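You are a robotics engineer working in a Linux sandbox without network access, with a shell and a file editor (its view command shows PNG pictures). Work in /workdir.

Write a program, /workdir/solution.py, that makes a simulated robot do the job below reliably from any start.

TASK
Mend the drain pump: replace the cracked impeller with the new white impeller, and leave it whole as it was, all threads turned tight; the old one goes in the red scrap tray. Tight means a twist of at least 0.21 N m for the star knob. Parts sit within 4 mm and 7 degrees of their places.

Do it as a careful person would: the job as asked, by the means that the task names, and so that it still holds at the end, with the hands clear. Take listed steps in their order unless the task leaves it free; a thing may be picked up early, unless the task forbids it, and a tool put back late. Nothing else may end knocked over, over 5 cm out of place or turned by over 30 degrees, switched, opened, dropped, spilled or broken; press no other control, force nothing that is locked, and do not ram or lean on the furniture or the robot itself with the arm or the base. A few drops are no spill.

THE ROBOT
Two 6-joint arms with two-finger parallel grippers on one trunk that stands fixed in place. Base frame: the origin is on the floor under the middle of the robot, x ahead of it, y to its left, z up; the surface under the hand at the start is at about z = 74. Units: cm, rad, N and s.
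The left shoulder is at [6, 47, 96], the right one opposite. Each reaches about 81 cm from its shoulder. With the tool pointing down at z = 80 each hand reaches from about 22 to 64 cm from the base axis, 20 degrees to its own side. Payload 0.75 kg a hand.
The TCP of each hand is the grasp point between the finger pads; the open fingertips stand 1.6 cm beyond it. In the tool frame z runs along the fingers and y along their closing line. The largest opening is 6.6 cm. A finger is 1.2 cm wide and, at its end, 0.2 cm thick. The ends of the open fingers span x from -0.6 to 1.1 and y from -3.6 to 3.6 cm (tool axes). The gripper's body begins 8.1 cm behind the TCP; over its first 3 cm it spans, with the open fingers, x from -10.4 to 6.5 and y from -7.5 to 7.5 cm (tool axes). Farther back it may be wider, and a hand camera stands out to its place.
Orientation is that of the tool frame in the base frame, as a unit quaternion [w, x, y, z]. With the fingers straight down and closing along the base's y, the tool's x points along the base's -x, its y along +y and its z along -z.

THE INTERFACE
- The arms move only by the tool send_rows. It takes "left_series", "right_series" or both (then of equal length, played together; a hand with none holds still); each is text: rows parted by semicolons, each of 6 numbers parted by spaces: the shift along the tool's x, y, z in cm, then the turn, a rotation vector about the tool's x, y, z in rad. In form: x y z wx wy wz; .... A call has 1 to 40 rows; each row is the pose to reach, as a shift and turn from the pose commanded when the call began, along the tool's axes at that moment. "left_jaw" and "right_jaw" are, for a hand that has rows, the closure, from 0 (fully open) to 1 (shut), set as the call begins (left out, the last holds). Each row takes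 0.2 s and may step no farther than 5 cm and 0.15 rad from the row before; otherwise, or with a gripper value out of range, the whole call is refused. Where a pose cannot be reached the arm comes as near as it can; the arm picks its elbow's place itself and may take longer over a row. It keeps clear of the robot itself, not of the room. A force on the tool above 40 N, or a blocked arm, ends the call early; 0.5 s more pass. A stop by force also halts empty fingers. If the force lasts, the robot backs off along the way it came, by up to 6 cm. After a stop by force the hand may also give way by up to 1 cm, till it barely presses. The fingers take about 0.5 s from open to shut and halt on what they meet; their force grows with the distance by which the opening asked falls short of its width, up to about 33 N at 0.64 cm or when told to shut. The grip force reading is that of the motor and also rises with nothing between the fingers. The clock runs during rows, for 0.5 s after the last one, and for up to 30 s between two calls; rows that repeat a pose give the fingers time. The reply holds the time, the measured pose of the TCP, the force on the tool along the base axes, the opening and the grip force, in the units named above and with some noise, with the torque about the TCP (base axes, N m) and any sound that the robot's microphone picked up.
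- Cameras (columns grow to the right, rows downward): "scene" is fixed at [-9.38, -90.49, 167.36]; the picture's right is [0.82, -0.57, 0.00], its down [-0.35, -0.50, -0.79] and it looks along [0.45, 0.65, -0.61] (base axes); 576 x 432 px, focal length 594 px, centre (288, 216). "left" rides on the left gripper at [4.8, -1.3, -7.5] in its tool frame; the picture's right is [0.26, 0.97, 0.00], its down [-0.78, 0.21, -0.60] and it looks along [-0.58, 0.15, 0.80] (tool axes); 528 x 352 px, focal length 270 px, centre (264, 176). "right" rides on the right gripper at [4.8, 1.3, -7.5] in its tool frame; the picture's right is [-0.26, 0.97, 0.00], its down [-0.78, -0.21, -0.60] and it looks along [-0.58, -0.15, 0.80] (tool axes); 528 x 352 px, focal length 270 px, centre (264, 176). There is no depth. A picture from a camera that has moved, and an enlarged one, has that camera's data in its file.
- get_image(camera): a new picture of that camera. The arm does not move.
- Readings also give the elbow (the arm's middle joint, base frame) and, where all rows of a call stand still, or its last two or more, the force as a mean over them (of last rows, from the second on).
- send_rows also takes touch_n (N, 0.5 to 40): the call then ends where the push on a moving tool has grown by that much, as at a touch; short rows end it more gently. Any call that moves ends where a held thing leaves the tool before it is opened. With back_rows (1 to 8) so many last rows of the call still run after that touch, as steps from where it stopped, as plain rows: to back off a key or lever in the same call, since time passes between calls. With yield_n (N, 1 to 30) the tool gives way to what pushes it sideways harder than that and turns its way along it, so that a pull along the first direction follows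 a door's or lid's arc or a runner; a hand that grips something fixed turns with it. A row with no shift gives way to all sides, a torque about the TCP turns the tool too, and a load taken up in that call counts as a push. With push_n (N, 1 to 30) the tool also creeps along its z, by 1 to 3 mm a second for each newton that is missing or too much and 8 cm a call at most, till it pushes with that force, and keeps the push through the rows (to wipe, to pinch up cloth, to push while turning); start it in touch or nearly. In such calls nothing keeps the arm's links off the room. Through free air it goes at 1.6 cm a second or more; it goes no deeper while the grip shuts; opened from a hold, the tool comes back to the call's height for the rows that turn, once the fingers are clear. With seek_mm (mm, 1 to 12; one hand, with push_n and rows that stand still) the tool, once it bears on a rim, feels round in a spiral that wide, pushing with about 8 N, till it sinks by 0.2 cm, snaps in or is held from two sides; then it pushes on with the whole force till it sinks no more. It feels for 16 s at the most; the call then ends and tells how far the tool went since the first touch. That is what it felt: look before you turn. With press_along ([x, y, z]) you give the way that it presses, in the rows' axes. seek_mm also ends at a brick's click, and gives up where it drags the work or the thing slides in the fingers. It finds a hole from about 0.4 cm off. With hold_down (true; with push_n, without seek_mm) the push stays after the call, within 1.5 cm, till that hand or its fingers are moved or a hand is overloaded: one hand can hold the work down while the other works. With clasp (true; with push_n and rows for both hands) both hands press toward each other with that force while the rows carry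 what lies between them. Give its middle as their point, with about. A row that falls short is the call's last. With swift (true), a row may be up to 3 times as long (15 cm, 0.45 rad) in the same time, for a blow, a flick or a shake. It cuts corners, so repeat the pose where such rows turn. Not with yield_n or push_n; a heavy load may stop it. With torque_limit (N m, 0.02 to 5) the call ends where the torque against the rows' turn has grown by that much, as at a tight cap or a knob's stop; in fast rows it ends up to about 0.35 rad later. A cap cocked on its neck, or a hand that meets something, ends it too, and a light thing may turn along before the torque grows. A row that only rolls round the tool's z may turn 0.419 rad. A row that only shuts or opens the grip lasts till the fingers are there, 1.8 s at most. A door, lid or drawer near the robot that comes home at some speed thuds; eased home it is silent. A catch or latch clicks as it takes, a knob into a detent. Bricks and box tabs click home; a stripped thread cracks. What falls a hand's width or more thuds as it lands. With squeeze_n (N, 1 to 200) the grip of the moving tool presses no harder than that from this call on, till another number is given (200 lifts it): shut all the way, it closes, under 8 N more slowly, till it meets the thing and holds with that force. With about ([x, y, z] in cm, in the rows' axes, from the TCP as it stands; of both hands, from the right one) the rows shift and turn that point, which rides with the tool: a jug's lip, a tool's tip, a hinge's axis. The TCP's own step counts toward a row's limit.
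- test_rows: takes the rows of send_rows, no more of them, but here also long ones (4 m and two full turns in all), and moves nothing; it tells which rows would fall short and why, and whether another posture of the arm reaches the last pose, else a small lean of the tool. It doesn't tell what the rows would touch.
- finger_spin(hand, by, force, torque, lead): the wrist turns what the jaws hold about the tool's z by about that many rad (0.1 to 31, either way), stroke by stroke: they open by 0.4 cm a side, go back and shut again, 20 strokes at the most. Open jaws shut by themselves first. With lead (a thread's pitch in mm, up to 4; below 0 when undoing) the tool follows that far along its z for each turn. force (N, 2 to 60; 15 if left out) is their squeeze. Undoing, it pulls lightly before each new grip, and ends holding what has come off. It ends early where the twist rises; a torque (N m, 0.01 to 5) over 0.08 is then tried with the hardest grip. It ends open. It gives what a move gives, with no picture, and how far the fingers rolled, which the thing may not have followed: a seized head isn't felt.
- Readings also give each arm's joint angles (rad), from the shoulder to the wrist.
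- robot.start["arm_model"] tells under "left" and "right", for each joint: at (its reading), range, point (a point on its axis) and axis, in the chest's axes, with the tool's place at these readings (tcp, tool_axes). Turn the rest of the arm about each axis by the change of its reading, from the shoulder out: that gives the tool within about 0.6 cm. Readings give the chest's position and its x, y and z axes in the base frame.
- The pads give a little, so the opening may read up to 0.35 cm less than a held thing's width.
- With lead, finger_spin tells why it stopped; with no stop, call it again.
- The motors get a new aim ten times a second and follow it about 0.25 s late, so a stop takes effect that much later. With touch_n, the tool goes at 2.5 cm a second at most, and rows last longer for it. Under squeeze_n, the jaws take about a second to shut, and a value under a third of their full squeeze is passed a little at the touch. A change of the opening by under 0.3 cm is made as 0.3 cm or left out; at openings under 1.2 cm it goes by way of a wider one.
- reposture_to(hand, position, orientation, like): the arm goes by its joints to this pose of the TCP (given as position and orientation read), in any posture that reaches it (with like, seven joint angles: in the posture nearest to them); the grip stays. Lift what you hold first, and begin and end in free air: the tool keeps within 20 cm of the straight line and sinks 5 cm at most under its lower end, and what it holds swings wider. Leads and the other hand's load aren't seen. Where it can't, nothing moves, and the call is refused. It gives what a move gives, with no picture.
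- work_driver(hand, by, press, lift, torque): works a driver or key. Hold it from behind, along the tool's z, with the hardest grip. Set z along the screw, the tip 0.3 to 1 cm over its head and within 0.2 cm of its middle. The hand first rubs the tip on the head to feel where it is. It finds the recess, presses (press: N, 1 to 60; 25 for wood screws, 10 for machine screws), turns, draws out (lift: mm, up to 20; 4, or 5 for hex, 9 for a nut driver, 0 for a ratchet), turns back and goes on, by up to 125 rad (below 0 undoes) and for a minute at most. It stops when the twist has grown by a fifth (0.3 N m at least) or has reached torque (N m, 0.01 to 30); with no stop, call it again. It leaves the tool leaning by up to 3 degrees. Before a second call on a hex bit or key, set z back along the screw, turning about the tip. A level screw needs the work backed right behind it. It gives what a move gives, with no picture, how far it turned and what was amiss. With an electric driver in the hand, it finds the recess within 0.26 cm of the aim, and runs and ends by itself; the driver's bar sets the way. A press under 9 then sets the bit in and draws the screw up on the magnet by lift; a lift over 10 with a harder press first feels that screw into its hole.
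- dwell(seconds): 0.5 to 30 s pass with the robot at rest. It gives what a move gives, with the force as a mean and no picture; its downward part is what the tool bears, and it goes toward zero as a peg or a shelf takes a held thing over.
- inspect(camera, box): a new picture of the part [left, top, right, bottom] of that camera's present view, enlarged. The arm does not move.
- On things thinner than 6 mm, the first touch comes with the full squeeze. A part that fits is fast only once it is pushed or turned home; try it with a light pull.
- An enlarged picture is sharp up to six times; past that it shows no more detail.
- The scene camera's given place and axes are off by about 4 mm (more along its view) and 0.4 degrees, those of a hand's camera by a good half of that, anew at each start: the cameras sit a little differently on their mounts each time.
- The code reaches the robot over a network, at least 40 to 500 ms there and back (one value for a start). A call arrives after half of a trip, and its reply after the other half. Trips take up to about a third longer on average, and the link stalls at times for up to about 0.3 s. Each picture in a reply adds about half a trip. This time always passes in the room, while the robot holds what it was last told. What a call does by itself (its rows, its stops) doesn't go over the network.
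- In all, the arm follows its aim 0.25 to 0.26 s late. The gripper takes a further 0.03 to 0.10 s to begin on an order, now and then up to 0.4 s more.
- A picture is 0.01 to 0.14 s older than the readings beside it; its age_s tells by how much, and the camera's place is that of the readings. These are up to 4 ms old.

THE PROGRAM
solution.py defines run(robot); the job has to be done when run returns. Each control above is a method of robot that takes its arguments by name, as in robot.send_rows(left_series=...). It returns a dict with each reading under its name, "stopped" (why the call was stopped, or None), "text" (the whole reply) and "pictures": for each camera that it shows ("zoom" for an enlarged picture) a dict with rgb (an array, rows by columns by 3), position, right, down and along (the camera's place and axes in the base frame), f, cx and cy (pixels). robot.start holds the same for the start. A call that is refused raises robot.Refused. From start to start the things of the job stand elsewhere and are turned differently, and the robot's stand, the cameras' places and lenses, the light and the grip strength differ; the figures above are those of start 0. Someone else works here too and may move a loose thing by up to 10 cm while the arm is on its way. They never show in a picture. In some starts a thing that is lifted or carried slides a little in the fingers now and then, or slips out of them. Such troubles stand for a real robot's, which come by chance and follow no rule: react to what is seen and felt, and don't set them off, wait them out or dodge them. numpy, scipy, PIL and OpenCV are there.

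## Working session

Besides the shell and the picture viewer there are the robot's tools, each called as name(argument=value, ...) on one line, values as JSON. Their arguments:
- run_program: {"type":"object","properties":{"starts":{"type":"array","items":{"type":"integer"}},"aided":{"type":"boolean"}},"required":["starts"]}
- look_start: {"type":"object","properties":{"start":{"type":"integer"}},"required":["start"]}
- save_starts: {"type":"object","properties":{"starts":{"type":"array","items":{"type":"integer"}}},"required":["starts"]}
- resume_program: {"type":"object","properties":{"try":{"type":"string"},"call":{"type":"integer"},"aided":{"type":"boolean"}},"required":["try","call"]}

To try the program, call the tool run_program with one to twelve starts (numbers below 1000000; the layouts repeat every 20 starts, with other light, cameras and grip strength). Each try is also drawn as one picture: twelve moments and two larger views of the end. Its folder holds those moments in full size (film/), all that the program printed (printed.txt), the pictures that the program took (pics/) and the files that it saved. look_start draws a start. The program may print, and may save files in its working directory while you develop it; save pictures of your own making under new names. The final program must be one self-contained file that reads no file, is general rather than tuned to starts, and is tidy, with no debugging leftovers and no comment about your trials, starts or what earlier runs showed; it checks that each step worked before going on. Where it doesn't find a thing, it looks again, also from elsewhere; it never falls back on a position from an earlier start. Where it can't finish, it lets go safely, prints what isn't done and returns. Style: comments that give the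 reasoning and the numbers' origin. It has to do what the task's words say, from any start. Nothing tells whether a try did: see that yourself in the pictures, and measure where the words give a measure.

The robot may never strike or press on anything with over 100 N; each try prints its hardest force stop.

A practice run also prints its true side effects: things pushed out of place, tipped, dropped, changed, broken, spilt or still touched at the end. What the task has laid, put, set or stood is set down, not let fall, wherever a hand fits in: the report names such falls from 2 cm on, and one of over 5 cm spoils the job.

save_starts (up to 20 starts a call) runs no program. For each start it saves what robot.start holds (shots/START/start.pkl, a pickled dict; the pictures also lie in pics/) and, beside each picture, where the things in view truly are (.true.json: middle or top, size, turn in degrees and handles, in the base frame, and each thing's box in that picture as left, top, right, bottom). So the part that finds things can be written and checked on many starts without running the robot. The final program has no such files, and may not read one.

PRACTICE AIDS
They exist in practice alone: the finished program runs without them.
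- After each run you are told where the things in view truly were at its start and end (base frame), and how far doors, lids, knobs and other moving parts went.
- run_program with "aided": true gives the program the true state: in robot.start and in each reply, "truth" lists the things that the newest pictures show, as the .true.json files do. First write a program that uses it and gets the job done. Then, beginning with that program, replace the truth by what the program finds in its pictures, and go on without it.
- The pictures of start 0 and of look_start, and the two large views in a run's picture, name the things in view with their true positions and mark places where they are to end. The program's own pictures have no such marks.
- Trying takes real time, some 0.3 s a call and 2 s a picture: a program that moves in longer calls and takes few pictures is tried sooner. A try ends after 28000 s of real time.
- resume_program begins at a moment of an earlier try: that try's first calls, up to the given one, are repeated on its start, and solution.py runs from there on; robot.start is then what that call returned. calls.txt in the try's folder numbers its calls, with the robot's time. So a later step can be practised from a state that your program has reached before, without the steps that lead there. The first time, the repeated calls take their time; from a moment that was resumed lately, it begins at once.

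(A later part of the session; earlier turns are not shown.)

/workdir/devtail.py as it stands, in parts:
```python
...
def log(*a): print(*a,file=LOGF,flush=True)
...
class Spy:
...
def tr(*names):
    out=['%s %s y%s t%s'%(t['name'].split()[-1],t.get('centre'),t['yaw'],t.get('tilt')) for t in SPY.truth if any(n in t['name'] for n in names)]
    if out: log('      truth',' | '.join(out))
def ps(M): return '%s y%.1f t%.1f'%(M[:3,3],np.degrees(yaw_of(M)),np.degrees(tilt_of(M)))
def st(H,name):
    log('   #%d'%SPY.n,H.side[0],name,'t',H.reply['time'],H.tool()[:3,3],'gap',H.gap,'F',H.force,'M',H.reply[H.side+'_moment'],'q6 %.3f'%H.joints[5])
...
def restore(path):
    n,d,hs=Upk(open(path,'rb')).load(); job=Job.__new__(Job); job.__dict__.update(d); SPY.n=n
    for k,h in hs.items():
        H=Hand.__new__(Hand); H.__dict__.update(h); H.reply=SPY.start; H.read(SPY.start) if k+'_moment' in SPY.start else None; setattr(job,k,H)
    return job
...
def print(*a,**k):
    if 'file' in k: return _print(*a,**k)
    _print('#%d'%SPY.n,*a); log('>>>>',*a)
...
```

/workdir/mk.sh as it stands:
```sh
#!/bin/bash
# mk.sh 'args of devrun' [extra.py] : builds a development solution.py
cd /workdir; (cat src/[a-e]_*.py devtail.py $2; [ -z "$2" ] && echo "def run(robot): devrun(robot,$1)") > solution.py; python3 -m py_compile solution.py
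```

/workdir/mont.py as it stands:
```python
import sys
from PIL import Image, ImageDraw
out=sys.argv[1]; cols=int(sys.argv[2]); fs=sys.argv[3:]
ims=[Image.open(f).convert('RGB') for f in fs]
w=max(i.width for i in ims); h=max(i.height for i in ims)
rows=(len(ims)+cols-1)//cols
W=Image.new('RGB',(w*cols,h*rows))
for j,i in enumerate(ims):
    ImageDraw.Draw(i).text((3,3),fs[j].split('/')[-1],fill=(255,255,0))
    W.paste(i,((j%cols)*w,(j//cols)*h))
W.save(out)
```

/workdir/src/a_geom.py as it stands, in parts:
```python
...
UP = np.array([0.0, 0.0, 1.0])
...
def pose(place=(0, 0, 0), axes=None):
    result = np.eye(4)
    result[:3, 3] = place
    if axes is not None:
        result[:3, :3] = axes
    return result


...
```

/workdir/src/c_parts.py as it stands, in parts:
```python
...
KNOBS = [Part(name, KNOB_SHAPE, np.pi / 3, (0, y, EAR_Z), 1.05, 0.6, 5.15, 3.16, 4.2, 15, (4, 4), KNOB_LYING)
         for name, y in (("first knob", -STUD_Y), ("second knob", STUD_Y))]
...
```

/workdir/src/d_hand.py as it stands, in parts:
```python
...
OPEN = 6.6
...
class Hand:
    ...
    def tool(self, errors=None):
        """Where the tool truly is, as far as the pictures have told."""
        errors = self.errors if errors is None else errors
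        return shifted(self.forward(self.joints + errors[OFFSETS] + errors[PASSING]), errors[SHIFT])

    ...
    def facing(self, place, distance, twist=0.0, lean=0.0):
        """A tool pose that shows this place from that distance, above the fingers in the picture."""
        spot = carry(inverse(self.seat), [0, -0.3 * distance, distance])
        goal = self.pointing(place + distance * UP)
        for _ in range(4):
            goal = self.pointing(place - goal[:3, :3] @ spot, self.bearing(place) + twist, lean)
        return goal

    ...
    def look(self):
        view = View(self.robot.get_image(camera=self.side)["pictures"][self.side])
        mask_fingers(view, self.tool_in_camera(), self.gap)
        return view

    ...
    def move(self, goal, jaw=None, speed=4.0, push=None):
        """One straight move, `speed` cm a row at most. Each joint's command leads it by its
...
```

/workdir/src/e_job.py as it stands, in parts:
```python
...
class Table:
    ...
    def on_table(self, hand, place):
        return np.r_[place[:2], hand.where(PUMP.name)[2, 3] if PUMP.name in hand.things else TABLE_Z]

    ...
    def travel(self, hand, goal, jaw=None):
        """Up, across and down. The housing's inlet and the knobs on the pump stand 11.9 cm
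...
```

run_program(starts=[6,0,1,2], aided=true)

```text
start 6: the program ran to its end; ended at 1334 s after 579 calls; force stops 0; side effects: dp knob0 is still touched; picture: runs/027_start6/film.png
truly, at the start (base frame, cm): pump motor middle [49.0, -9.0, 77.5], turned -90.0 degrees; pump housing middle [47.6, -9.0, 82.6], turned -90.0 degrees; white impeller middle [46.1, -36.7, 75.7], turned -78.0 degrees; star knob middle [49.0, -3.3, 82.5], turned -90.0 degrees; star knob middle [49.0, -14.7, 82.5], turned -90.0 degrees; scrap top [53.0, 16.0, 74.4], turned -90.0 degrees; red scrap tray middle [53.0, 16.0, 75.2], turned -90.0 degrees
truly, at the end (base frame, cm): pump motor middle [35.1, -15.5, 77.5], turned -93.0 degrees; lint guard middle [35.0, -15.6, 80.7], turned -93.0 degrees; pump housing middle [33.7, -15.4, 82.6], turned -93.0 degrees; star knob middle [35.5, -9.8, 87.1], turned -11.0 degrees; star knob middle [34.9, -21.2, 82.5], turned 39.0 degrees; cracked impeller middle [53.4, 16.2, 75.4], turned -33.0 degrees; scrap top [53.2, 15.9, 74.4], turned -90.0 degrees; spares board middle [53.0, -34.0, 75.1], turned -90.0 degrees; red scrap tray middle [53.2, 15.9, 75.2], turned -90.0 degrees; drain pump leaflet middle [77.3, -11.2, 87.3], turned -91.0 degrees
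#556 The first knob is tight at 0.37 N m.
solution.py:662: RuntimeWarning: invalid value encountered in sqrt
  thing, swing = self.where(name), min(int(25 * np.sqrt(loose[5, 5]) - 1), 5)
#579 XXXX Traceback (most recent call last):
  File "solution.py", line 1611, in devrun
    step()
    ~~~~^^
  File "solution.py", line 1392, in screw_on
    self.lower_onto_pump(knob)
    ~~~~~~~~~~~~~~~~~~~~^^^^^^
  File "solution.py", line 1335, in lower_onto_pump
    self.see(hand, PUMP)
    ~~~~~~~~^^^^^^^^^^^^
  File "solution.py", line 1550, in g
    try: r=f(s,*a,**k)
           ~^^^^^^^^^^
  File "solution.py", line 878, in see
    if not hand.observe(view, base.name, self.shape_of(base), hand.load(), drift):
           ~~~~~~~~~~~~^^^^^^^^^^^^^^^^^^^^^^^^^^^^^^^^^^^^^^^^^^^^^^^^^^^^^^^^^^
  File "solution.py", line 1550, in g
    try: r=f(s,*a,**k)
           ~^^^^^^^^^^
  File "solution.py", line 662, in observe
    thing, swing = self.where(name), min(int(25 * np.sqrt(loose[5, 5]) - 1), 5)
                                         ~~~^^^^^^^^^^^^^^^^^^^^^^^^^^^^^^^
ValueError: cannot convert float NaN to integer

start 0: the program ran to its end; ended at 1257 s after 579 calls; force stops 1, the hardest at 48 N; side effects: dp knob0 is still touched; picture: runs/027_start0/film.png
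truly, at the start (base frame, cm): pump motor middle [49.0, -9.0, 77.5], turned -90.0 degrees; pump housing middle [47.6, -9.0, 82.6], turned -90.0 degrees; white impeller middle [50.6, -42.1, 75.8], turned -54.0 degrees; star knob middle [49.0, -3.3, 82.5], turned -90.0 degrees; star knob middle [49.0, -14.7, 82.5], turned -90.0 degrees; scrap top [53.0, 16.0, 74.4], turned -90.0 degrees; red scrap tray middle [53.0, 16.0, 75.2], turned -90.0 degrees
truly, at the end (base frame, cm): pump motor middle [34.2, -16.3, 77.5], turned -97.0 degrees; lint guard middle [34.1, -16.3, 80.7], turned -96.0 degrees; pump housing middle [32.7, -16.1, 82.6], turned -97.0 degrees; white impeller middle [34.2, -16.3, 80.6], turned -6.0 degrees; star knob middle [35.8, -10.5, 87.1], turned -16.0 degrees; star knob middle [33.6, -21.9, 82.5], turned 33.0 degrees; cracked impeller middle [53.4, 15.9, 75.4], turned -33.0 degrees; scrap top [53.2, 15.8, 74.4], turned -90.0 degrees; spares board middle [50.3, -35.8, 75.1], turned -89.0 degrees; red scrap tray middle [53.2, 15.8, 75.2], turned -90.0 degrees; drain pump leaflet middle [78.3, -14.8, 87.3], turned -89.0 degrees
#547 The first knob is tight at 0.41 N m.
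#556 Setback in screwing on the second knob : stopped in row 6 (right hand): the force on the tool passed its limit at 48 N (the readings are from after the stop); the commanded pose is now the measured one
solution.py:662: RuntimeWarning: invalid value encountered in sqrt
  thing, swing = self.where(name), min(int(25 * np.sqrt(loose[5, 5]) - 1), 5)
#579 XXXX Traceback (most recent call last):
  File "solution.py", line 1611, in devrun
    step()
    ~~~~^^
  File "solution.py", line 1392, in screw_on
    self.lower_onto_pump(knob)
    ~~~~~~~~~~~~~~~~~~~~^^^^^^
  File "solution.py", line 1335, in lower_onto_pump
    self.see(hand, PUMP)
    ~~~~~~~~^^^^^^^^^^^^
  File "solution.py", line 1550, in g
    try: r=f(s,*a,**k)
           ~^^^^^^^^^^
  File "solution.py", line 878, in see
    if not hand.observe(view, base.name, self.shape_of(base), hand.load(), drift):
           ~~~~~~~~~~~~^^^^^^^^^^^^^^^^^^^^^^^^^^^^^^^^^^^^^^^^^^^^^^^^^^^^^^^^^^
  File "solution.py", line 1550, in g
    try: r=f(s,*a,**k)
           ~^^^^^^^^^^
  File "solution.py", line 662, in observe
    thing, swing = self.where(name), min(int(25 * np.sqrt(loose[5, 5]) - 1), 5)
                                         ~~~^^^^^^^^^^^^^^^^^^^^^^^^^^^^^^^
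ValueError: cannot convert float NaN to integer

start 1: the program ran to its end; ended at 1292 s after 551 calls; force stops 0; side effects: dp knob0 is still touched; picture: runs/027_start1/film.png
truly, at the start (base frame, cm): pump motor middle [49.0, -9.0, 77.5], turned -90.0 degrees; pump housing middle [47.6, -9.0, 82.6], turned -90.0 degrees; white impeller middle [54.8, -41.1, 75.8], turned 92.0 degrees; star knob middle [49.0, -3.3, 82.5], turned -90.0 degrees; star knob middle [49.0, -14.7, 82.5], turned -90.0 degrees; scrap top [53.0, 16.0, 74.4], turned -90.0 degrees; red scrap tray middle [53.0, 16.0, 75.2], turned -90.0 degrees; spares board middle [52.1, -35.0, 75.1], turned -87.0 degrees
truly, at the end (base frame, cm): pump motor middle [34.4, -15.9, 77.5], turned -94.0 degrees; lint guard middle [34.4, -16.0, 80.7], turned -94.0 degrees; pump housing middle [33.0, -15.9, 82.6], turned -94.0 degrees; white impeller middle [34.4, -15.9, 80.6], turned 87.0 degrees; star knob middle [35.0, -10.3, 86.9], turned 109.0 degrees; star knob middle [34.0, -21.6, 82.5], turned 37.0 degrees; cracked impeller middle [53.5, 16.2, 75.4], turned -33.0 degrees; scrap top [53.2, 15.9, 74.4], turned -90.0 degrees; spares board middle [52.1, -35.0, 75.1], turned -87.0 degrees; red scrap tray middle [53.2, 15.9, 75.2], turned -90.0 degrees; drain pump leaflet middle [77.6, -9.4, 87.3], turned -93.0 degrees
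#532 The first knob is tight at 0.41 N m.
solution.py:664: RuntimeWarning: invalid value encountered in sqrt
  radius = min(2 * np.sqrt(loose[0, 0] + loose[1, 1]), 4)
#551 XXXX Traceback (most recent call last):
  File "solution.py", line 1611, in devrun
    step()
    ~~~~^^
  File "solution.py", line 1392, in screw_on
    self.lower_onto_pump(knob)
    ~~~~~~~~~~~~~~~~~~~~^^^^^^
  File "solution.py", line 1335, in lower_onto_pump
    self.see(hand, PUMP)
    ~~~~~~~~^^^^^^^^^^^^
  File "solution.py", line 1550, in g
    try: r=f(s,*a,**k)
           ~^^^^^^^^^^
  File "solution.py", line 878, in see
    if not hand.observe(view, base.name, self.shape_of(base), hand.load(), drift):
           ~~~~~~~~~~~~^^^^^^^^^^^^^^^^^^^^^^^^^^^^^^^^^^^^^^^^^^^^^^^^^^^^^^^^^^
  File "solution.py", line 1550, in g
    try: r=f(s,*a,**k)
           ~^^^^^^^^^^
  File "solution.py", line 665, in observe
    starts = view.search(shape, self.camera(), thing[:3, 3], radius, postures, others, 2)
  File "solution.py", line 283, in search
    tiles = int(np.ceil(radius / 4))     # within one tile the outline hardly changes
ValueError: cannot convert float NaN to integer

start 2: the program ran to its end; ended at 1307 s after 594 calls; force stops 0; side effects: none; picture: runs/027_start2/film.png
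truly, at the start (base frame, cm): pump motor middle [49.0, -9.0, 77.5], turned -90.0 degrees; pump housing middle [47.6, -9.0, 82.6], turned -90.0 degrees; white impeller middle [53.0, -30.5, 75.8], turned -90.0 degrees; star knob middle [49.0, -3.3, 82.5], turned -90.0 degrees; star knob middle [49.0, -14.7, 82.5], turned -90.0 degrees; scrap top [53.0, 16.0, 74.4], turned -90.0 degrees; red scrap tray middle [53.0, 16.0, 75.2], turned -90.0 degrees; spares board middle [53.0, -34.0, 75.1], turned -90.0 degrees
truly, at the end (base frame, cm): pump motor middle [34.3, -13.8, 77.5], turned -91.0 degrees; pump housing middle [32.9, -13.8, 82.6], turned -91.0 degrees; star knob middle [28.8, 0.6, 75.3], turned -24.0 degrees; star knob middle [34.2, -19.5, 82.5], turned 39.0 degrees; cracked impeller middle [53.3, 16.2, 75.4], turned -33.0 degrees; scrap top [53.3, 15.8, 74.4], turned -90.0 degrees; red scrap tray middle [53.3, 15.8, 75.2], turned -90.0 degrees; spares board middle [53.0, -34.0, 75.1], turned -90.0 degrees
#285 Setback in scrapping the cracked impeller : the pump isn't where it was
#574 The first knob is tight at 0.39 N m.
solution.py:664: RuntimeWarning: invalid value encountered in sqrt
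  radius = min(2 * np.sqrt(loose[0, 0] + loose[1, 1]), 4)
#594 XXXX Traceback (most recent call last):
  File "solution.py", line 1611, in devrun
    step()
    ~~~~^^
  File "solution.py", line 1391, in screw_on
    self.fetch(hand, knob)
    ~~~~~~~~~~^^^^^^^^^^^^
  File "solution.py", line 1055, in fetch
    self.reach(hand, part, self.attempt % 2 * np.pi / 2)
    ~~~~~~~~~~^^^^^^^^^^^^^^^^^^^^^^^^^^^^^^^^^^^^^^^^^^
  File "solution.py", line 1039, in reach
    self.see(hand, part)
    ~~~~~~~~^^^^^^^^^^^^
  File "solution.py", line 1550, in g
    try: r=f(s,*a,**k)
           ~^^^^^^^^^^
  File "solution.py", line 878, in see
    if not hand.observe(view, base.name, self.shape_of(base), hand.load(), drift):
           ~~~~~~~~~~~~^^^^^^^^^^^^^^^^^^^^^^^^^^^^^^^^^^^^^^^^^^^^^^^^^^^^^^^^^^
  File "solution.py", line 1550, in g
    try: r=f(s,*a,**k)
           ~^^^^^^^^^^
  File "solution.py", line 665, in observe
    starts = view.search(shape, self.camera(), thing[:3, 3], radius, postures, others, 2)
  File "solution.py", line 283, in search
    tiles = int(np.ceil(radius / 4))     # within one tile the outline hardly changes
ValueError: cannot convert float NaN to integer
```

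```bash
cd /workdir; wc -l src/*.py; grep -n "#54[5-9]\|#55[0-9]\|#56[0-9]" runs/027_start0/log.txt | cut -c1-220; echo ------; awk '/STEP 6/,/STEP 7/' runs/027_start2/log.txt | cut -c1-250
```

```text
  177 src/a_geom.py
  186 src/b_view.py
  110 src/c_parts.py
  316 src/d_hand.py
  718 src/e_job.py
 1507 total
436:   #545 r roll 0.03 False t 1194.2 [ 33.41 -21.38  85.04] gap 3.07 F [ 1.9  0.1 11.4] M [-0.11, 0.24, 0.34] q6 -1.600
437:   #546 r roll 0.03 False t 1195.5 [ 33.41 -21.38  85.04] gap 3.07 F [1.  0.1 9.1] M [-0.19, 0.07, 0.44] q6 -1.583
438:   #547 r roll 0.03 False t 1196.7 [ 33.41 -21.38  85.04] gap 3.07 F [1.1 0.4 8.1] M [-0.18, 0.09, 0.48] q6 -1.557
440:   #550 r obs pump True 0.79/591 [ 34.04 -15.84  74.  ] y-6.3 t0.1
445:   #553 spot second knob [24.3  -2.62 74.  ] [(0.4, 84), (0.42, 79), (0.61, 71), (0.44, 83), (0.45, 81), (0.62, 79), (0.42, 83), (0.5, 83)] [ 31.61 -13.5   75.27] y-98.3 t82.9
446:   !!#555 send_rows {} stopped in row 6 (right hand): the force on the tool passed its limit at 48 N (the readings are from after the stop); the commanded pose is now the measured one
452:   #564 r obs pump True 0.78/690 [ 33.96 -15.88  74.  ] y-6.1 t0.1
454:   #566 spot second knob [24.3  -2.62 74.  ] [(0.47, 75), (0.51, 80), (0.34, 87), (0.89, 64), (0.59, 79), (0.41, 81), (0.42, 84), (0.34, 84)] [24.06 -2.66 74.33] y29.0 t0.6
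455:   #569 spot second knob [24.06 -2.66 74.  ] [(0.82, 128), (0.46, 130), (0.24, 122), (0.34, 127), (0.81, 127), (0.3, 124), (0.31, 120), (0.29, 125)] [24.31 -2.53 73.87] y28.0 t0.7
456:   #569 r obs second knob True 0.82/126 [24.32 -2.52 73.86] y27.7 t0.8
------
=== STEP 6 scrapping the cracked impeller attempt 0 cpu 14
   #275 l obs pump True 0.84/648 [ 34.13 -13.95  74.01] y-0.4 t0.0
   #277 l obs pump True 0.84/647 [ 34.18 -13.96  74.  ] y-0.9 t0.0
   #279 l obs pump True 0.81/802 [ 34.2  -13.99  74.  ] y-1.0 t0.0
   #281 l obs pump True 0.85/599 [ 34.21 -13.98  74.  ] y-1.1 t0.0
   #282 l obs pump True 0.84/597 [ 34.21 -13.98  74.  ] y-1.2 t0.0
      mounted cracked impeller True 0.91/226 [0.02 0.01 0.03] y1.3 t0.7
   #285 r obs pump False 0.36/235 [ 34.2  -13.66  74.01] y-1.2 t0.0
   FAIL see the pump isn't where it was share 0.36 235
>>>> Setback in scrapping the cracked impeller : the pump isn't where it was
     at scrap:1286 > pull_impeller:1261 > see:879
CKPT 6_1 285
      truth motor [34.4, -13.7, 77.5] y-91.0 t0 | guard [34.5, -29.6, 75.4] y-91.0 t0 | housing [27.2, -41.7, 77.3] y-91.0 t0 | impeller [53.0, -30.5, 75.8] y-90.0 t0 | knob [24.6, -0.9, 76.5] y23.0 t0 | knob [24.6, -26.7, 76.5] y23.0 t0 | impeller [
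=== STEP 6 scrapping the cracked impeller attempt 1 cpu 15
   #292 r obs pump True 0.85/760 [ 34.2  -13.66  74.  ] y-1.2 t0.0
--- recovered ['cracked impeller']
   #295 l obs pump True 0.83/613 [ 34.15 -13.88  74.  ] y-1.2 t0.0
   #297 l obs pump True 0.83/636 [ 34.16 -13.88  74.  ] y-1.2 t0.0
   #299 l obs pump True 0.80/809 [ 34.17 -13.9   74.  ] y-1.2 t0.0
   #301 l obs pump True 0.82/635 [ 34.18 -13.89  74.  ] y-1.2 t0.0
   #302 l obs pump True 0.82/627 [ 34.18 -13.89  74.  ] y-1.2 t0.0
      mounted cracked impeller True 0.89/215 [0.02 0.01 0.02] y1.0 t0.6
   #305 r obs pump True 0.90/160 [ 34.19 -13.66  74.01] y-1.2 t0.0
   #308 settled [-1.64  0.46  0.26] mm
   #309 r obs pump True 0.72/626 [ 34.19 -13.66  74.  ] y-1.3 t0.0
   #310 settled [ 0.16  0.19 -0.45] mm
   #311 r push [-0. -0. -5.] goal [ 34.15 -15.35  80.96] t 706.8 [ 34.35 -15.27  81.03] gap 6.21 F [0.4 0.3 4.7] M [0.08, 0.21, 0.0] q6 -2.608
   #312 r push [ -0.  -0. -24.] goal [ 34.15 -15.35  80.96] t 711.4 [ 34.12 -15.41  80.95] gap 6.21 F [-0.7 -0.5 26.4] M [0.22, 0.16, -0.05] q6 -2.604
   #315 settled [ 1.64  0.26 -0.33] mm
   #316 l obs pump True 0.84/592 [ 34.18 -13.9   74.  ] y-1.3 t0.0
      mounted cracked impeller True 0.89/277 [0.02 0.01 0.03] y0.5 t0.7
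   #319 settled [-1.07  0.43 -0.03] mm
   #320 l obs pump True 0.79/734 [ 34.19 -13.91  74.  ] y-1.3 t0.0
      mounted cracked impeller True 0.82/315 [0.01 0.02 0.04] y0.5 t0.5
   #323 settled [ 0.01 -0.    0.39] mm
   #324 l shut t 732.1 [ 34.25 -13.59  81.92] gap 3.67 F [-1.2  1.8  1.8] M [0.05, 0.22, -0.07] q6 -1.112
   #325 hold cracked impeller 0.75/330 [-1.37  0.03 -1.78] y89.6 t44.9
   #326 l push [0. 0. 6.] goal [ 34.25 -13.59  81.92] t 735.7 [ 34.23 -13.58  81.84] gap 3.67 F [-2.   6.2 -5.2] M [0.01, 0.18, -0.08] q6 -1.105
   #327 l push [0. 0. 9.] goal [ 34.25 -13.59  81.92] t 738.7 [ 34.19 -13.59  81.84] gap 3.67 F [  0.    1.8 -10.2] M [0.14, 0.02, 0.02] q6 -1.112
   #328 l push [ 0.  0. 12.] goal [ 34.25 -13.59  81.92] t 741.8 [ 34.23 -13.6   81.84] gap 3.67 F [-2.1  6.2 -7.4] M [0.18, 0.15, -0.09] q6 -1.108
   !!#329 send_rows {} heard: pop
   #329 l push [ 0.  0. 15.] goal [ 34.25 -13.59  81.92] t 744.9 [ 34.25 -13.68  82.05] gap 3.67 F [-4.7 12.  -7.8] M [0.13, -0.03, 0.13] q6 -1.101
   #340 tray [53.12 15.75 74.  ]
   #341 hold cracked impeller 0.77/333 [-1.41  0.02 -1.81] y90.1 t46.0
   #344 hold cracked impeller 0.77/331 [-1.41  0.03 -1.78] y90.2 t45.8
   #345 l push [-0. -0. -1.] goal [53.1  15.74 77.04] t 779.6 [53.15 15.75 77.25] gap 3.67 F [-2.3  2.5  3.8] M [-0.07, -0.1, 0.0] q6 0.026
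   #351 spot cracked impeller [53.04 15.86 74.  ] [(0.55, 139), (0.36, 134), (0.32, 139), (0.6, 126), (0.84, 128), (0.35, 132), (0.65, 125), (0.58, 129)] [53.31 15.78 74.62] y-121.4 t22.6
   #354 spot cracked impeller [53.31 15.78 74.  ] [(0.86, 241), (0.67, 239), (0.68, 237), (0.56, 231), (0.69, 243), (0.58, 240), (0.72, 241), (0.77, 241)] [53.33 15.8  74.61] y56.1 t0.2
   #354 l obs cracked impeller True 0.86/242 [53.33 15.8  74.61] y56.1 t0.2
   #357 tray [53.63 15.25 74.  ]
      truth motor [34.4, -13.7, 77.5] y-91.0 t0 | housing [27.2, -41.7, 77.3] y-91.0 t0 | knob [24.6, -0.9, 76.5] y23.0 t0 | knob [24.6, -26.7, 76.5] y23.0 t0 | impeller [53.3, 16.2, 75.4] y-33.0 t0
CKPT 7 358
=== STEP 7 fitting the white impeller attempt 0 cpu 24
```

```bash
cd /workdir && grep -n "truth\|STEP\|!!" runs/027_start2/log.txt | cut -c1-330; tail -22 runs/027_start2/log.txt | cut -c1-250
```

```text
1:=== STEP 0 finding the pump attempt 0 cpu 1
9:      truth motor [49.0, -9.0, 77.5] y-90.0 t0 | housing [47.6, -9.0, 82.6] y-90.0 t0 | knob [49.0, -3.3, 82.5] y-90.0 t0 | knob [49.0, -14.7, 82.5] y-90.0 t0
11:=== STEP 1 bringing the pump within easy reach attempt 0 cpu 5
26:      truth motor [34.6, -13.6, 77.5] y-90.0 t0 | housing [33.2, -13.6, 82.6] y-90.0 t0 | impeller [53.0, -30.5, 75.8] y-90.0 t0 | knob [34.6, -7.9, 82.5] y-90.0 t0 | knob [34.5, -19.3, 82.5] y-90.0 t0
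28:=== STEP 2 taking off the first knob attempt 0 cpu 6
96:      truth motor [34.5, -13.7, 77.5] y-91.0 t0 | housing [33.1, -13.7, 82.6] y-91.0 t0 | knob [34.6, -8.0, 82.5] y-91.0 t0 | knob [24.6, -26.7, 76.5] y23.0 t0
98:=== STEP 3 taking off the second knob attempt 0 cpu 9
166:      truth motor [34.4, -13.7, 77.5] y-91.0 t0 | housing [33.0, -13.7, 82.6] y-91.0 t0 | knob [24.6, -0.9, 76.5] y23.0 t0 | knob [24.6, -26.7, 76.5] y23.0 t0
168:=== STEP 4 taking off the housing attempt 0 cpu 11
184:      truth motor [34.4, -13.7, 77.5] y-91.0 t0 | housing [27.2, -41.7, 77.3] y-91.0 t0 | knob [24.6, -0.9, 76.5] y23.0 t0 | knob [24.6, -26.7, 76.5] y23.0 t0
186:=== STEP 5 taking off the lint guard attempt 0 cpu 12
202:      truth motor [34.4, -13.7, 77.5] y-91.0 t0 | guard [34.5, -29.6, 75.4] y-91.0 t0 | housing [27.2, -41.7, 77.3] y-91.0 t0 | impeller [53.0, -30.5, 75.8] y-90.0 t0 | knob [24.6, -0.9, 76.5] y23.0 t0 | knob [24.6, -26.7, 76.5] y23.0 t0
204:=== STEP 6 scrapping the cracked impeller attempt 0 cpu 14
216:      truth motor [34.4, -13.7, 77.5] y-91.0 t0 | guard [34.5, -29.6, 75.4] y-91.0 t0 | housing [27.2, -41.7, 77.3] y-91.0 t0 | impeller [53.0, -30.5, 75.8] y-90.0 t0 | knob [24.6, -0.9, 76.5] y23.0 t0 | knob [24.6, -26.7, 76.5] y23.0 t0 | impeller [34.4, -13.7, 80.6] y-91.0 t0 | scrap None y-90.0 tNone | board [53.0, -34.0,
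217:=== STEP 6 scrapping the cracked impeller attempt 1 cpu 15
244:   !!#329 send_rows {} heard: pop
254:      truth motor [34.4, -13.7, 77.5] y-91.0 t0 | housing [27.2, -41.7, 77.3] y-91.0 t0 | knob [24.6, -0.9, 76.5] y23.0 t0 | knob [24.6, -26.7, 76.5] y23.0 t0 | impeller [53.3, 16.2, 75.4] y-33.0 t0
256:=== STEP 7 fitting the white impeller attempt 0 cpu 24
287:   !!#392 send_rows {} heard: snap
294:      truth motor [34.4, -13.7, 77.5] y-91.0 t0 | guard [34.5, -29.6, 75.4] y-91.0 t0 | housing [27.2, -41.7, 77.3] y-91.0 t0 | impeller [34.4, -13.7, 80.6] y-91.0 t0 | knob [24.6, -0.9, 76.5] y23.0 t0 | knob [24.6, -26.7, 76.5] y23.0 t0 | impeller [53.3, 16.2, 75.4] y-33.0 t0
296:=== STEP 8 fitting the lint guard attempt 0 cpu 32
327:      truth motor [34.4, -13.7, 77.5] y-91.0 t0 | guard [34.5, -13.7, 80.7] y-91.0 t0 | housing [27.2, -41.7, 77.3] y-91.0 t0 | impeller [34.4, -13.7, 80.6] y-91.0 t0 | knob [24.6, -0.9, 76.5] y23.0 t0 | knob [24.6, -26.7, 76.5] y23.0 t0 | impeller [53.3, 16.2, 75.4] y-33.0 t0
329:=== STEP 9 fitting the housing attempt 0 cpu 35
356:      truth motor [34.4, -13.7, 77.5] y-91.0 t0 | guard [34.5, -13.7, 80.7] y-91.0 t0 | housing [33.0, -13.7, 82.6] y-91.0 t0 | impeller [34.4, -13.7, 80.6] y-91.0 t0 | knob [24.6, -0.9, 76.5] y23.0 t0 | knob [24.6, -26.7, 76.5] y23.0 t0 | impeller [53.3, 16.2, 75.4] y-33.0 t0
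358:=== STEP 10 screwing on the first knob attempt 0 cpu 40
441:   !!#558 send_rows {'torque_limit': 0.15} stopped in row 9 (right hand): the torque grew by the amount asked; the commanded pose is now the measured one
459:      truth motor [34.3, -13.8, 77.5] y-91.0 t0 | housing [32.9, -13.7, 82.6] y-91.0 t0 | knob [24.6, -0.9, 76.5] y23.0 t0 | knob [34.2, -19.5, 82.5] y39.0 t0 | impeller [53.3, 16.2, 75.4] y-33.0 t0
461:=== STEP 11 screwing on the second knob attempt 0 cpu 45
467:   !!#591 send_rows {'right_jaw': 0.36363636363636354} the right wrist leant on something, up to 10 N
468:   !!#593 send_rows {'right_jaw': 0.36363636363636354} right hand out of reach, approached as far as the arm can: row 3 (row 3: the arm would meet the robot's body; short by 1.3 cm and 0.0 rad)
497:      truth motor [34.3, -13.8, 77.5] y-91.0 t0 | housing [32.9, -13.8, 82.6] y-91.0 t0 | knob [28.8, 0.6, 75.3] y-24.0 t81 | knob [34.2, -19.5, 82.5] y39.0 t0 | impeller [53.3, 16.2, 75.4] y-33.0 t0 | scrap None y-90.0 tNone | tray [53.3, 15.8, 75.2] y-90.0 t0 | board [53.0, -34.0, 75.1] y-90.0 t0
  File "solution.py", line 1055, in fetch
    self.reach(hand, part, self.attempt % 2 * np.pi / 2)
    ~~~~~~~~~~^^^^^^^^^^^^^^^^^^^^^^^^^^^^^^^^^^^^^^^^^^
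  File "solution.py", line 1039, in reach
    self.see(hand, part)
    ~~~~~~~~^^^^^^^^^^^^
  File "solution.py", line 1550, in g
    try: r=f(s,*a,**k)
           ~^^^^^^^^^^
  File "solution.py", line 878, in see
    if not hand.observe(view, base.name, self.shape_of(base), hand.load(), drift):
           ~~~~~~~~~~~~^^^^^^^^^^^^^^^^^^^^^^^^^^^^^^^^^^^^^^^^^^^^^^^^^^^^^^^^^^
  File "solution.py", line 1550, in g
    try: r=f(s,*a,**k)
           ~^^^^^^^^^^
  File "solution.py", line 665, in observe
    starts = view.search(shape, self.camera(), thing[:3, 3], radius, postures, others, 2)
  File "solution.py", line 283, in search
    tiles = int(np.ceil(radius / 4))     # within one tile the outline hardly changes
ValueError: cannot convert float NaN to integer

      truth motor [34.3, -13.8, 77.5] y-91.0 t0 | housing [32.9, -13.8, 82.6] y-91.0 t0 | knob [28.8, 0.6, 75.3] y-24.0 t81 | knob [34.2, -19.5, 82.5] y39.0 t0 | impeller [53.3, 16.2, 75.4] y-33.0 t0 | scrap None y-90.0 tNone | tray [53.3, 15.8, 75.2
```

```bash
cd /workdir && sed -n '461,472p' runs/027_start2/log.txt | cut -c1-330; ls runs/027_start2/d05[7-9]* runs/027_start0/d055*; python3 mont.py m0.png 3 runs/027_start2/d0285* runs/027_start2/d05[789]*spot* runs/027_start0/d055*spot* runs/027_start0/d0566*
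```

```text
=== STEP 11 screwing on the second knob attempt 0 cpu 45
   #580 spot second knob [24.37 -0.87 74.01] [(0.43, 79), (0.42, 79), (0.88, 65), (0.52, 59), (0.48, 80), (0.46, 68), (0.4, 70), (0.88, 65)] [24.42 -0.8  74.35] y29.7 t0.6
   #583 spot second knob [24.42 -0.8  74.01] [(0.5, 118), (0.27, 99), (0.55, 117), (0.22, 108), (0.32, 110), (0.2, 115), (0.26, 111), (0.22, 114)] None
   #586 spot second knob [30.    4.   74.01] [(0.54, 75), (0.46, 70), (0.54, 73), (0.29, 68), (0.34, 68), (0.31, 72), (0.34, 68), (0.61, 71)] [29.54  3.25 74.98] y-103.5 t84.3
   #589 spot second knob [29.54  3.25 74.01] [(0.44, 131), (0.3, 140), (0.2, 140), (0.38, 138), (0.66, 118), (0.31, 118), (0.37, 125), (0.6, 120)] [29.65  3.15 74.69] y-105.0 t82.3
   #589 r obs second knob True 0.75/119 [29.66  3.17 74.48] y-96.3 t82.4
   !!#591 send_rows {'right_jaw': 0.36363636363636354} the right wrist leant on something, up to 10 N
   !!#593 send_rows {'right_jaw': 0.36363636363636354} right hand out of reach, approached as far as the arm can: row 3 (row 3: the arm would meet the robot's body; short by 1.3 cm and 0.0 rad)
>>>> XXXX Traceback (most recent call last):
  File "solution.py", line 1611, in devrun
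    step()
    ~~~~^^
runs/027_start0/d0550_firstknob.jpg
runs/027_start0/d0553_spotsecondknob.jpg
runs/027_start2/d0577_firstknob.jpg
runs/027_start2/d0580_spotsecondknob.jpg
runs/027_start2/d0583_spotsecondknob.jpg
runs/027_start2/d0586_spotsecondknob.jpg
runs/027_start2/d0589_spotsecondknob.jpg
```

View /workdir/m0.png

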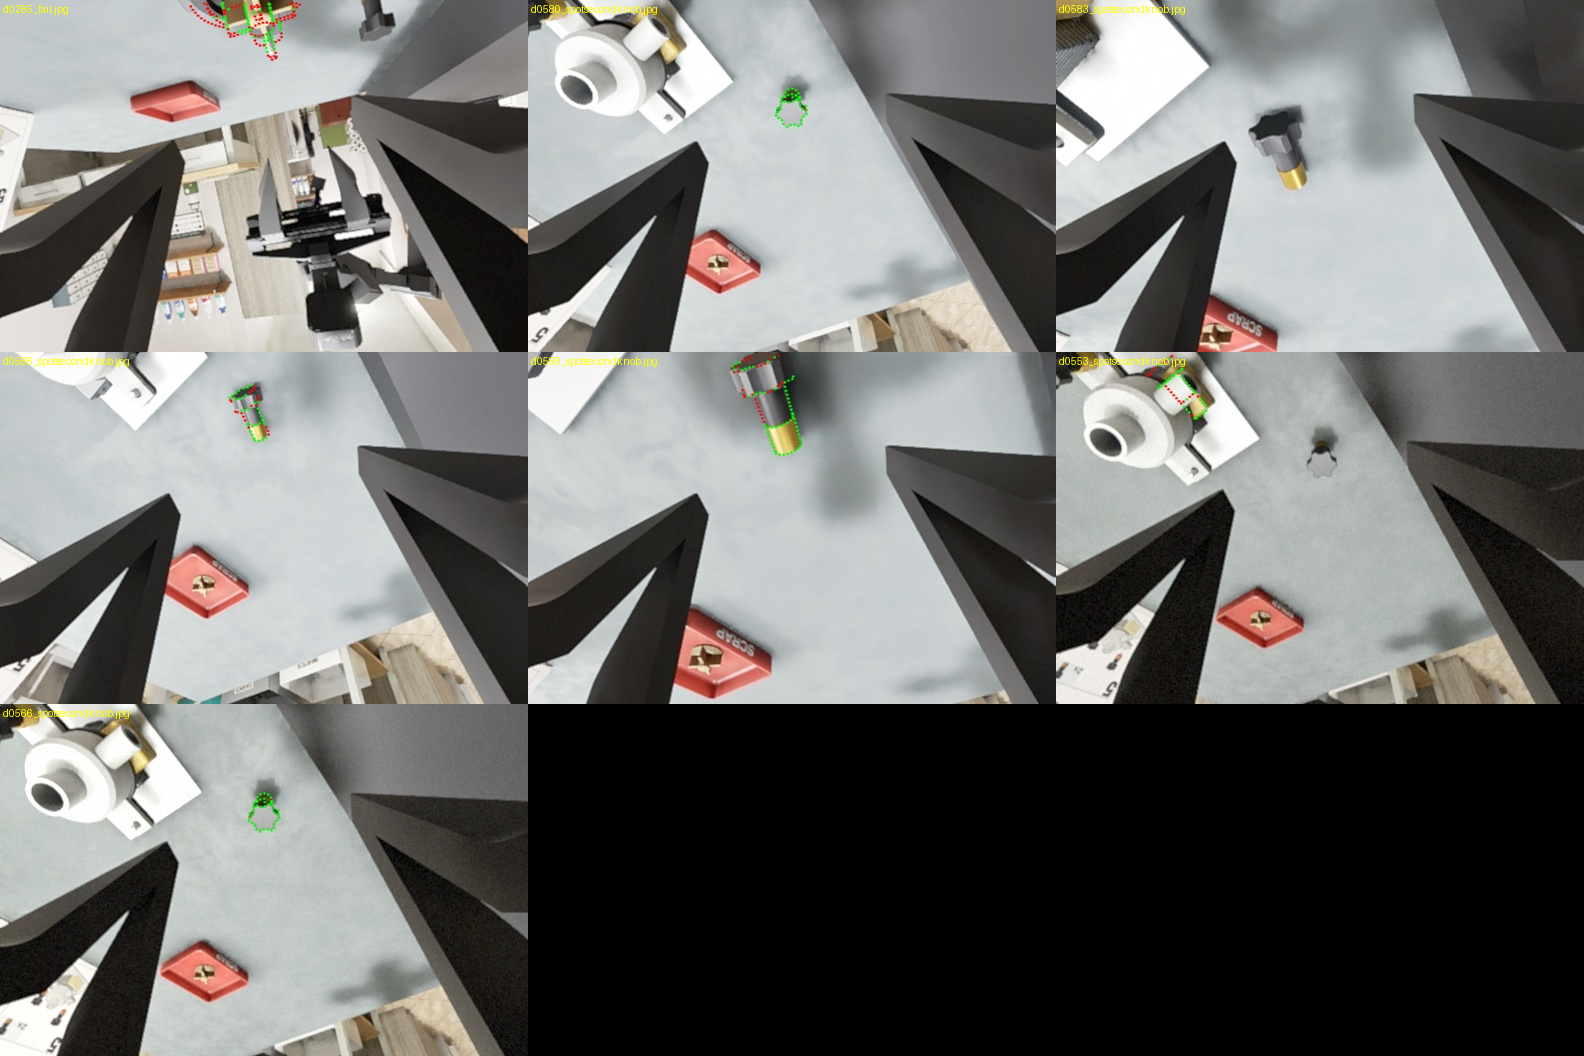

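```bash
cd /workdir && sed -n '577,584p' runs/027_start2/calls.txt; grep CKPT runs/027_start2/log.txt | tail -2; cat > exp12.py <<'EOF'
def run(robot):
    robot=Spy(robot); job=restore('/workdir/runs/027_start2/ck_11.pkl'); H=job.right; knob=KNOBS[1]
    place=job.on_table(H,job.last[knob])
    job.travel(H,H.facing(place,32),OPEN); H.look(); tr('knob')
    goal=H.facing(place+0.35*UP,17); here=H.tool(); log(ps(here),ps(goal))
    for k in range(1,11):
        H.move(pose(here[:3,3]+(goal[:3,3]-here[:3,3])*k/10,goal[:3,:3])); st(H,'m'); H.look(); tr('knob')
EOF
./mk.sh x exp12.py
```

```text
577 1264.5 s get_image
578 1267.8 s send_rows
579 1272.2 s send_rows
580 1272.3 s get_image
581 1276.0 s send_rows
582 1278.2 s send_rows
583 1278.3 s get_image
584 1281.7 s send_rows
CKPT 10 461
CKPT 11 578
```

```bash
cd /workdir && cat > exp12.py <<'EOF'
def run(robot):
    robot=Spy(robot)
    print(robot.start['right_position'],robot.start['right_elbow'],robot.start['left_position'])
    for k in range(3):
        r=robot.get_image(camera='right'); tr('knob')
        r=robot.get_image(camera='scene'); tr('knob')
        robot.dwell(seconds=0.5)
EOF
./mk.sh x exp12.py
```

```text
(no output)
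```

resume_program(try="027_start2", call=581, aided=true)

```text
start 2: the program ran to its end; ended at 1280 s after 9 calls; force stops 0; side effects: none; picture: runs/028_start2/film.png
truly, at the start (base frame, cm): pump motor middle [49.0, -9.0, 77.5], turned -90.0 degrees; pump housing middle [47.6, -9.0, 82.6], turned -90.0 degrees; white impeller middle [53.0, -30.5, 75.8], turned -90.0 degrees; star knob middle [49.0, -3.3, 82.5], turned -90.0 degrees; star knob middle [49.0, -14.7, 82.5], turned -90.0 degrees; scrap top [53.0, 16.0, 74.4], turned -90.0 degrees; red scrap tray middle [53.0, 16.0, 75.2], turned -90.0 degrees; spares board middle [53.0, -34.0, 75.1], turned -90.0 degrees
truly, at the end (base frame, cm): pump motor middle [34.3, -13.8, 77.5], turned -91.0 degrees; pump housing middle [32.9, -13.7, 82.6], turned -91.0 degrees; star knob middle [24.6, -0.9, 76.5], turned 23.0 degrees; star knob middle [34.2, -19.5, 82.5], turned 39.0 degrees; cracked impeller middle [53.3, 16.2, 75.4], turned -33.0 degrees; scrap top [53.3, 15.8, 74.4], turned -90.0 degrees; red scrap tray middle [53.3, 15.8, 75.2], turned -90.0 degrees
#0 [23.77, -1.65, 89.31] [13.32, -28.29, 119.09] [34.19, 40.8, 99.92]
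```

```bash
cd /workdir; cat runs/028_start2/log.txt | cut -c1-200; cat > exp12.py <<'EOF'
def run(robot):
    robot=Spy(robot)
    print(robot.start['right_position'],robot.start['right_elbow'],robot.start['right_force'],robot.start['right_finger_gap'])
    r=robot.get_image(camera='right'); tr('knob')
    r=robot.get_image(camera='scene'); tr('knob')
    r=robot.inspect(camera='scene',box=[150,150,330,290])
EOF
./mk.sh x exp12.py
```

```text
>>>> [23.77, -1.65, 89.31] [13.32, -28.29, 119.09] [34.19, 40.8, 99.92]
      truth knob [24.6, -0.9, 76.5] y23.0 t0 | knob [34.2, -19.5, 82.5] y39.0 t0
      truth knob [24.6, -0.9, 76.5] y23.0 t0 | knob [34.2, -19.5, 82.5] y39.0 t0
      truth knob [24.6, -0.9, 76.5] y23.0 t0 | knob [34.2, -19.5, 82.5] y39.0 t0
      truth knob [24.6, -0.9, 76.5] y23.0 t0 | knob [34.2, -19.5, 82.5] y39.0 t0
      truth knob [24.6, -0.9, 76.5] y23.0 t0 | knob [34.2, -19.5, 82.5] y39.0 t0
      truth knob [24.6, -0.9, 76.5] y23.0 t0 | knob [34.2, -19.5, 82.5] y39.0 t0
```

resume_program(try="027_start2", call=582, aided=true)

```text
start 2: the program ran to its end; ended at 1279 s after 3 calls; force stops 0; side effects: none; picture: runs/029_start2/film.png
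truly, at the start (base frame, cm): pump motor middle [49.0, -9.0, 77.5], turned -90.0 degrees; pump housing middle [47.6, -9.0, 82.6], turned -90.0 degrees; white impeller middle [53.0, -30.5, 75.8], turned -90.0 degrees; star knob middle [49.0, -3.3, 82.5], turned -90.0 degrees; star knob middle [49.0, -14.7, 82.5], turned -90.0 degrees; scrap top [53.0, 16.0, 74.4], turned -90.0 degrees; red scrap tray middle [53.0, 16.0, 75.2], turned -90.0 degrees; spares board middle [53.0, -34.0, 75.1], turned -90.0 degrees
truly, at the end (base frame, cm): pump motor middle [34.3, -13.8, 77.5], turned -91.0 degrees; pump housing middle [32.9, -13.7, 82.6], turned -91.0 degrees; star knob middle [28.8, 0.6, 75.3], turned -24.0 degrees; star knob middle [34.2, -19.5, 82.5], turned 39.0 degrees; cracked impeller middle [53.3, 16.2, 75.4], turned -33.0 degrees; scrap top [53.3, 15.8, 74.4], turned -90.0 degrees; red scrap tray middle [53.3, 15.8, 75.2], turned -90.0 degrees; spares board middle [53.0, -34.0, 75.1], turned -90.0 degrees
#0 [23.77, -1.7, 84.03] [13.92, -26.79, 117.59] [-0.3, 0.4, -0.9] 6.56
```

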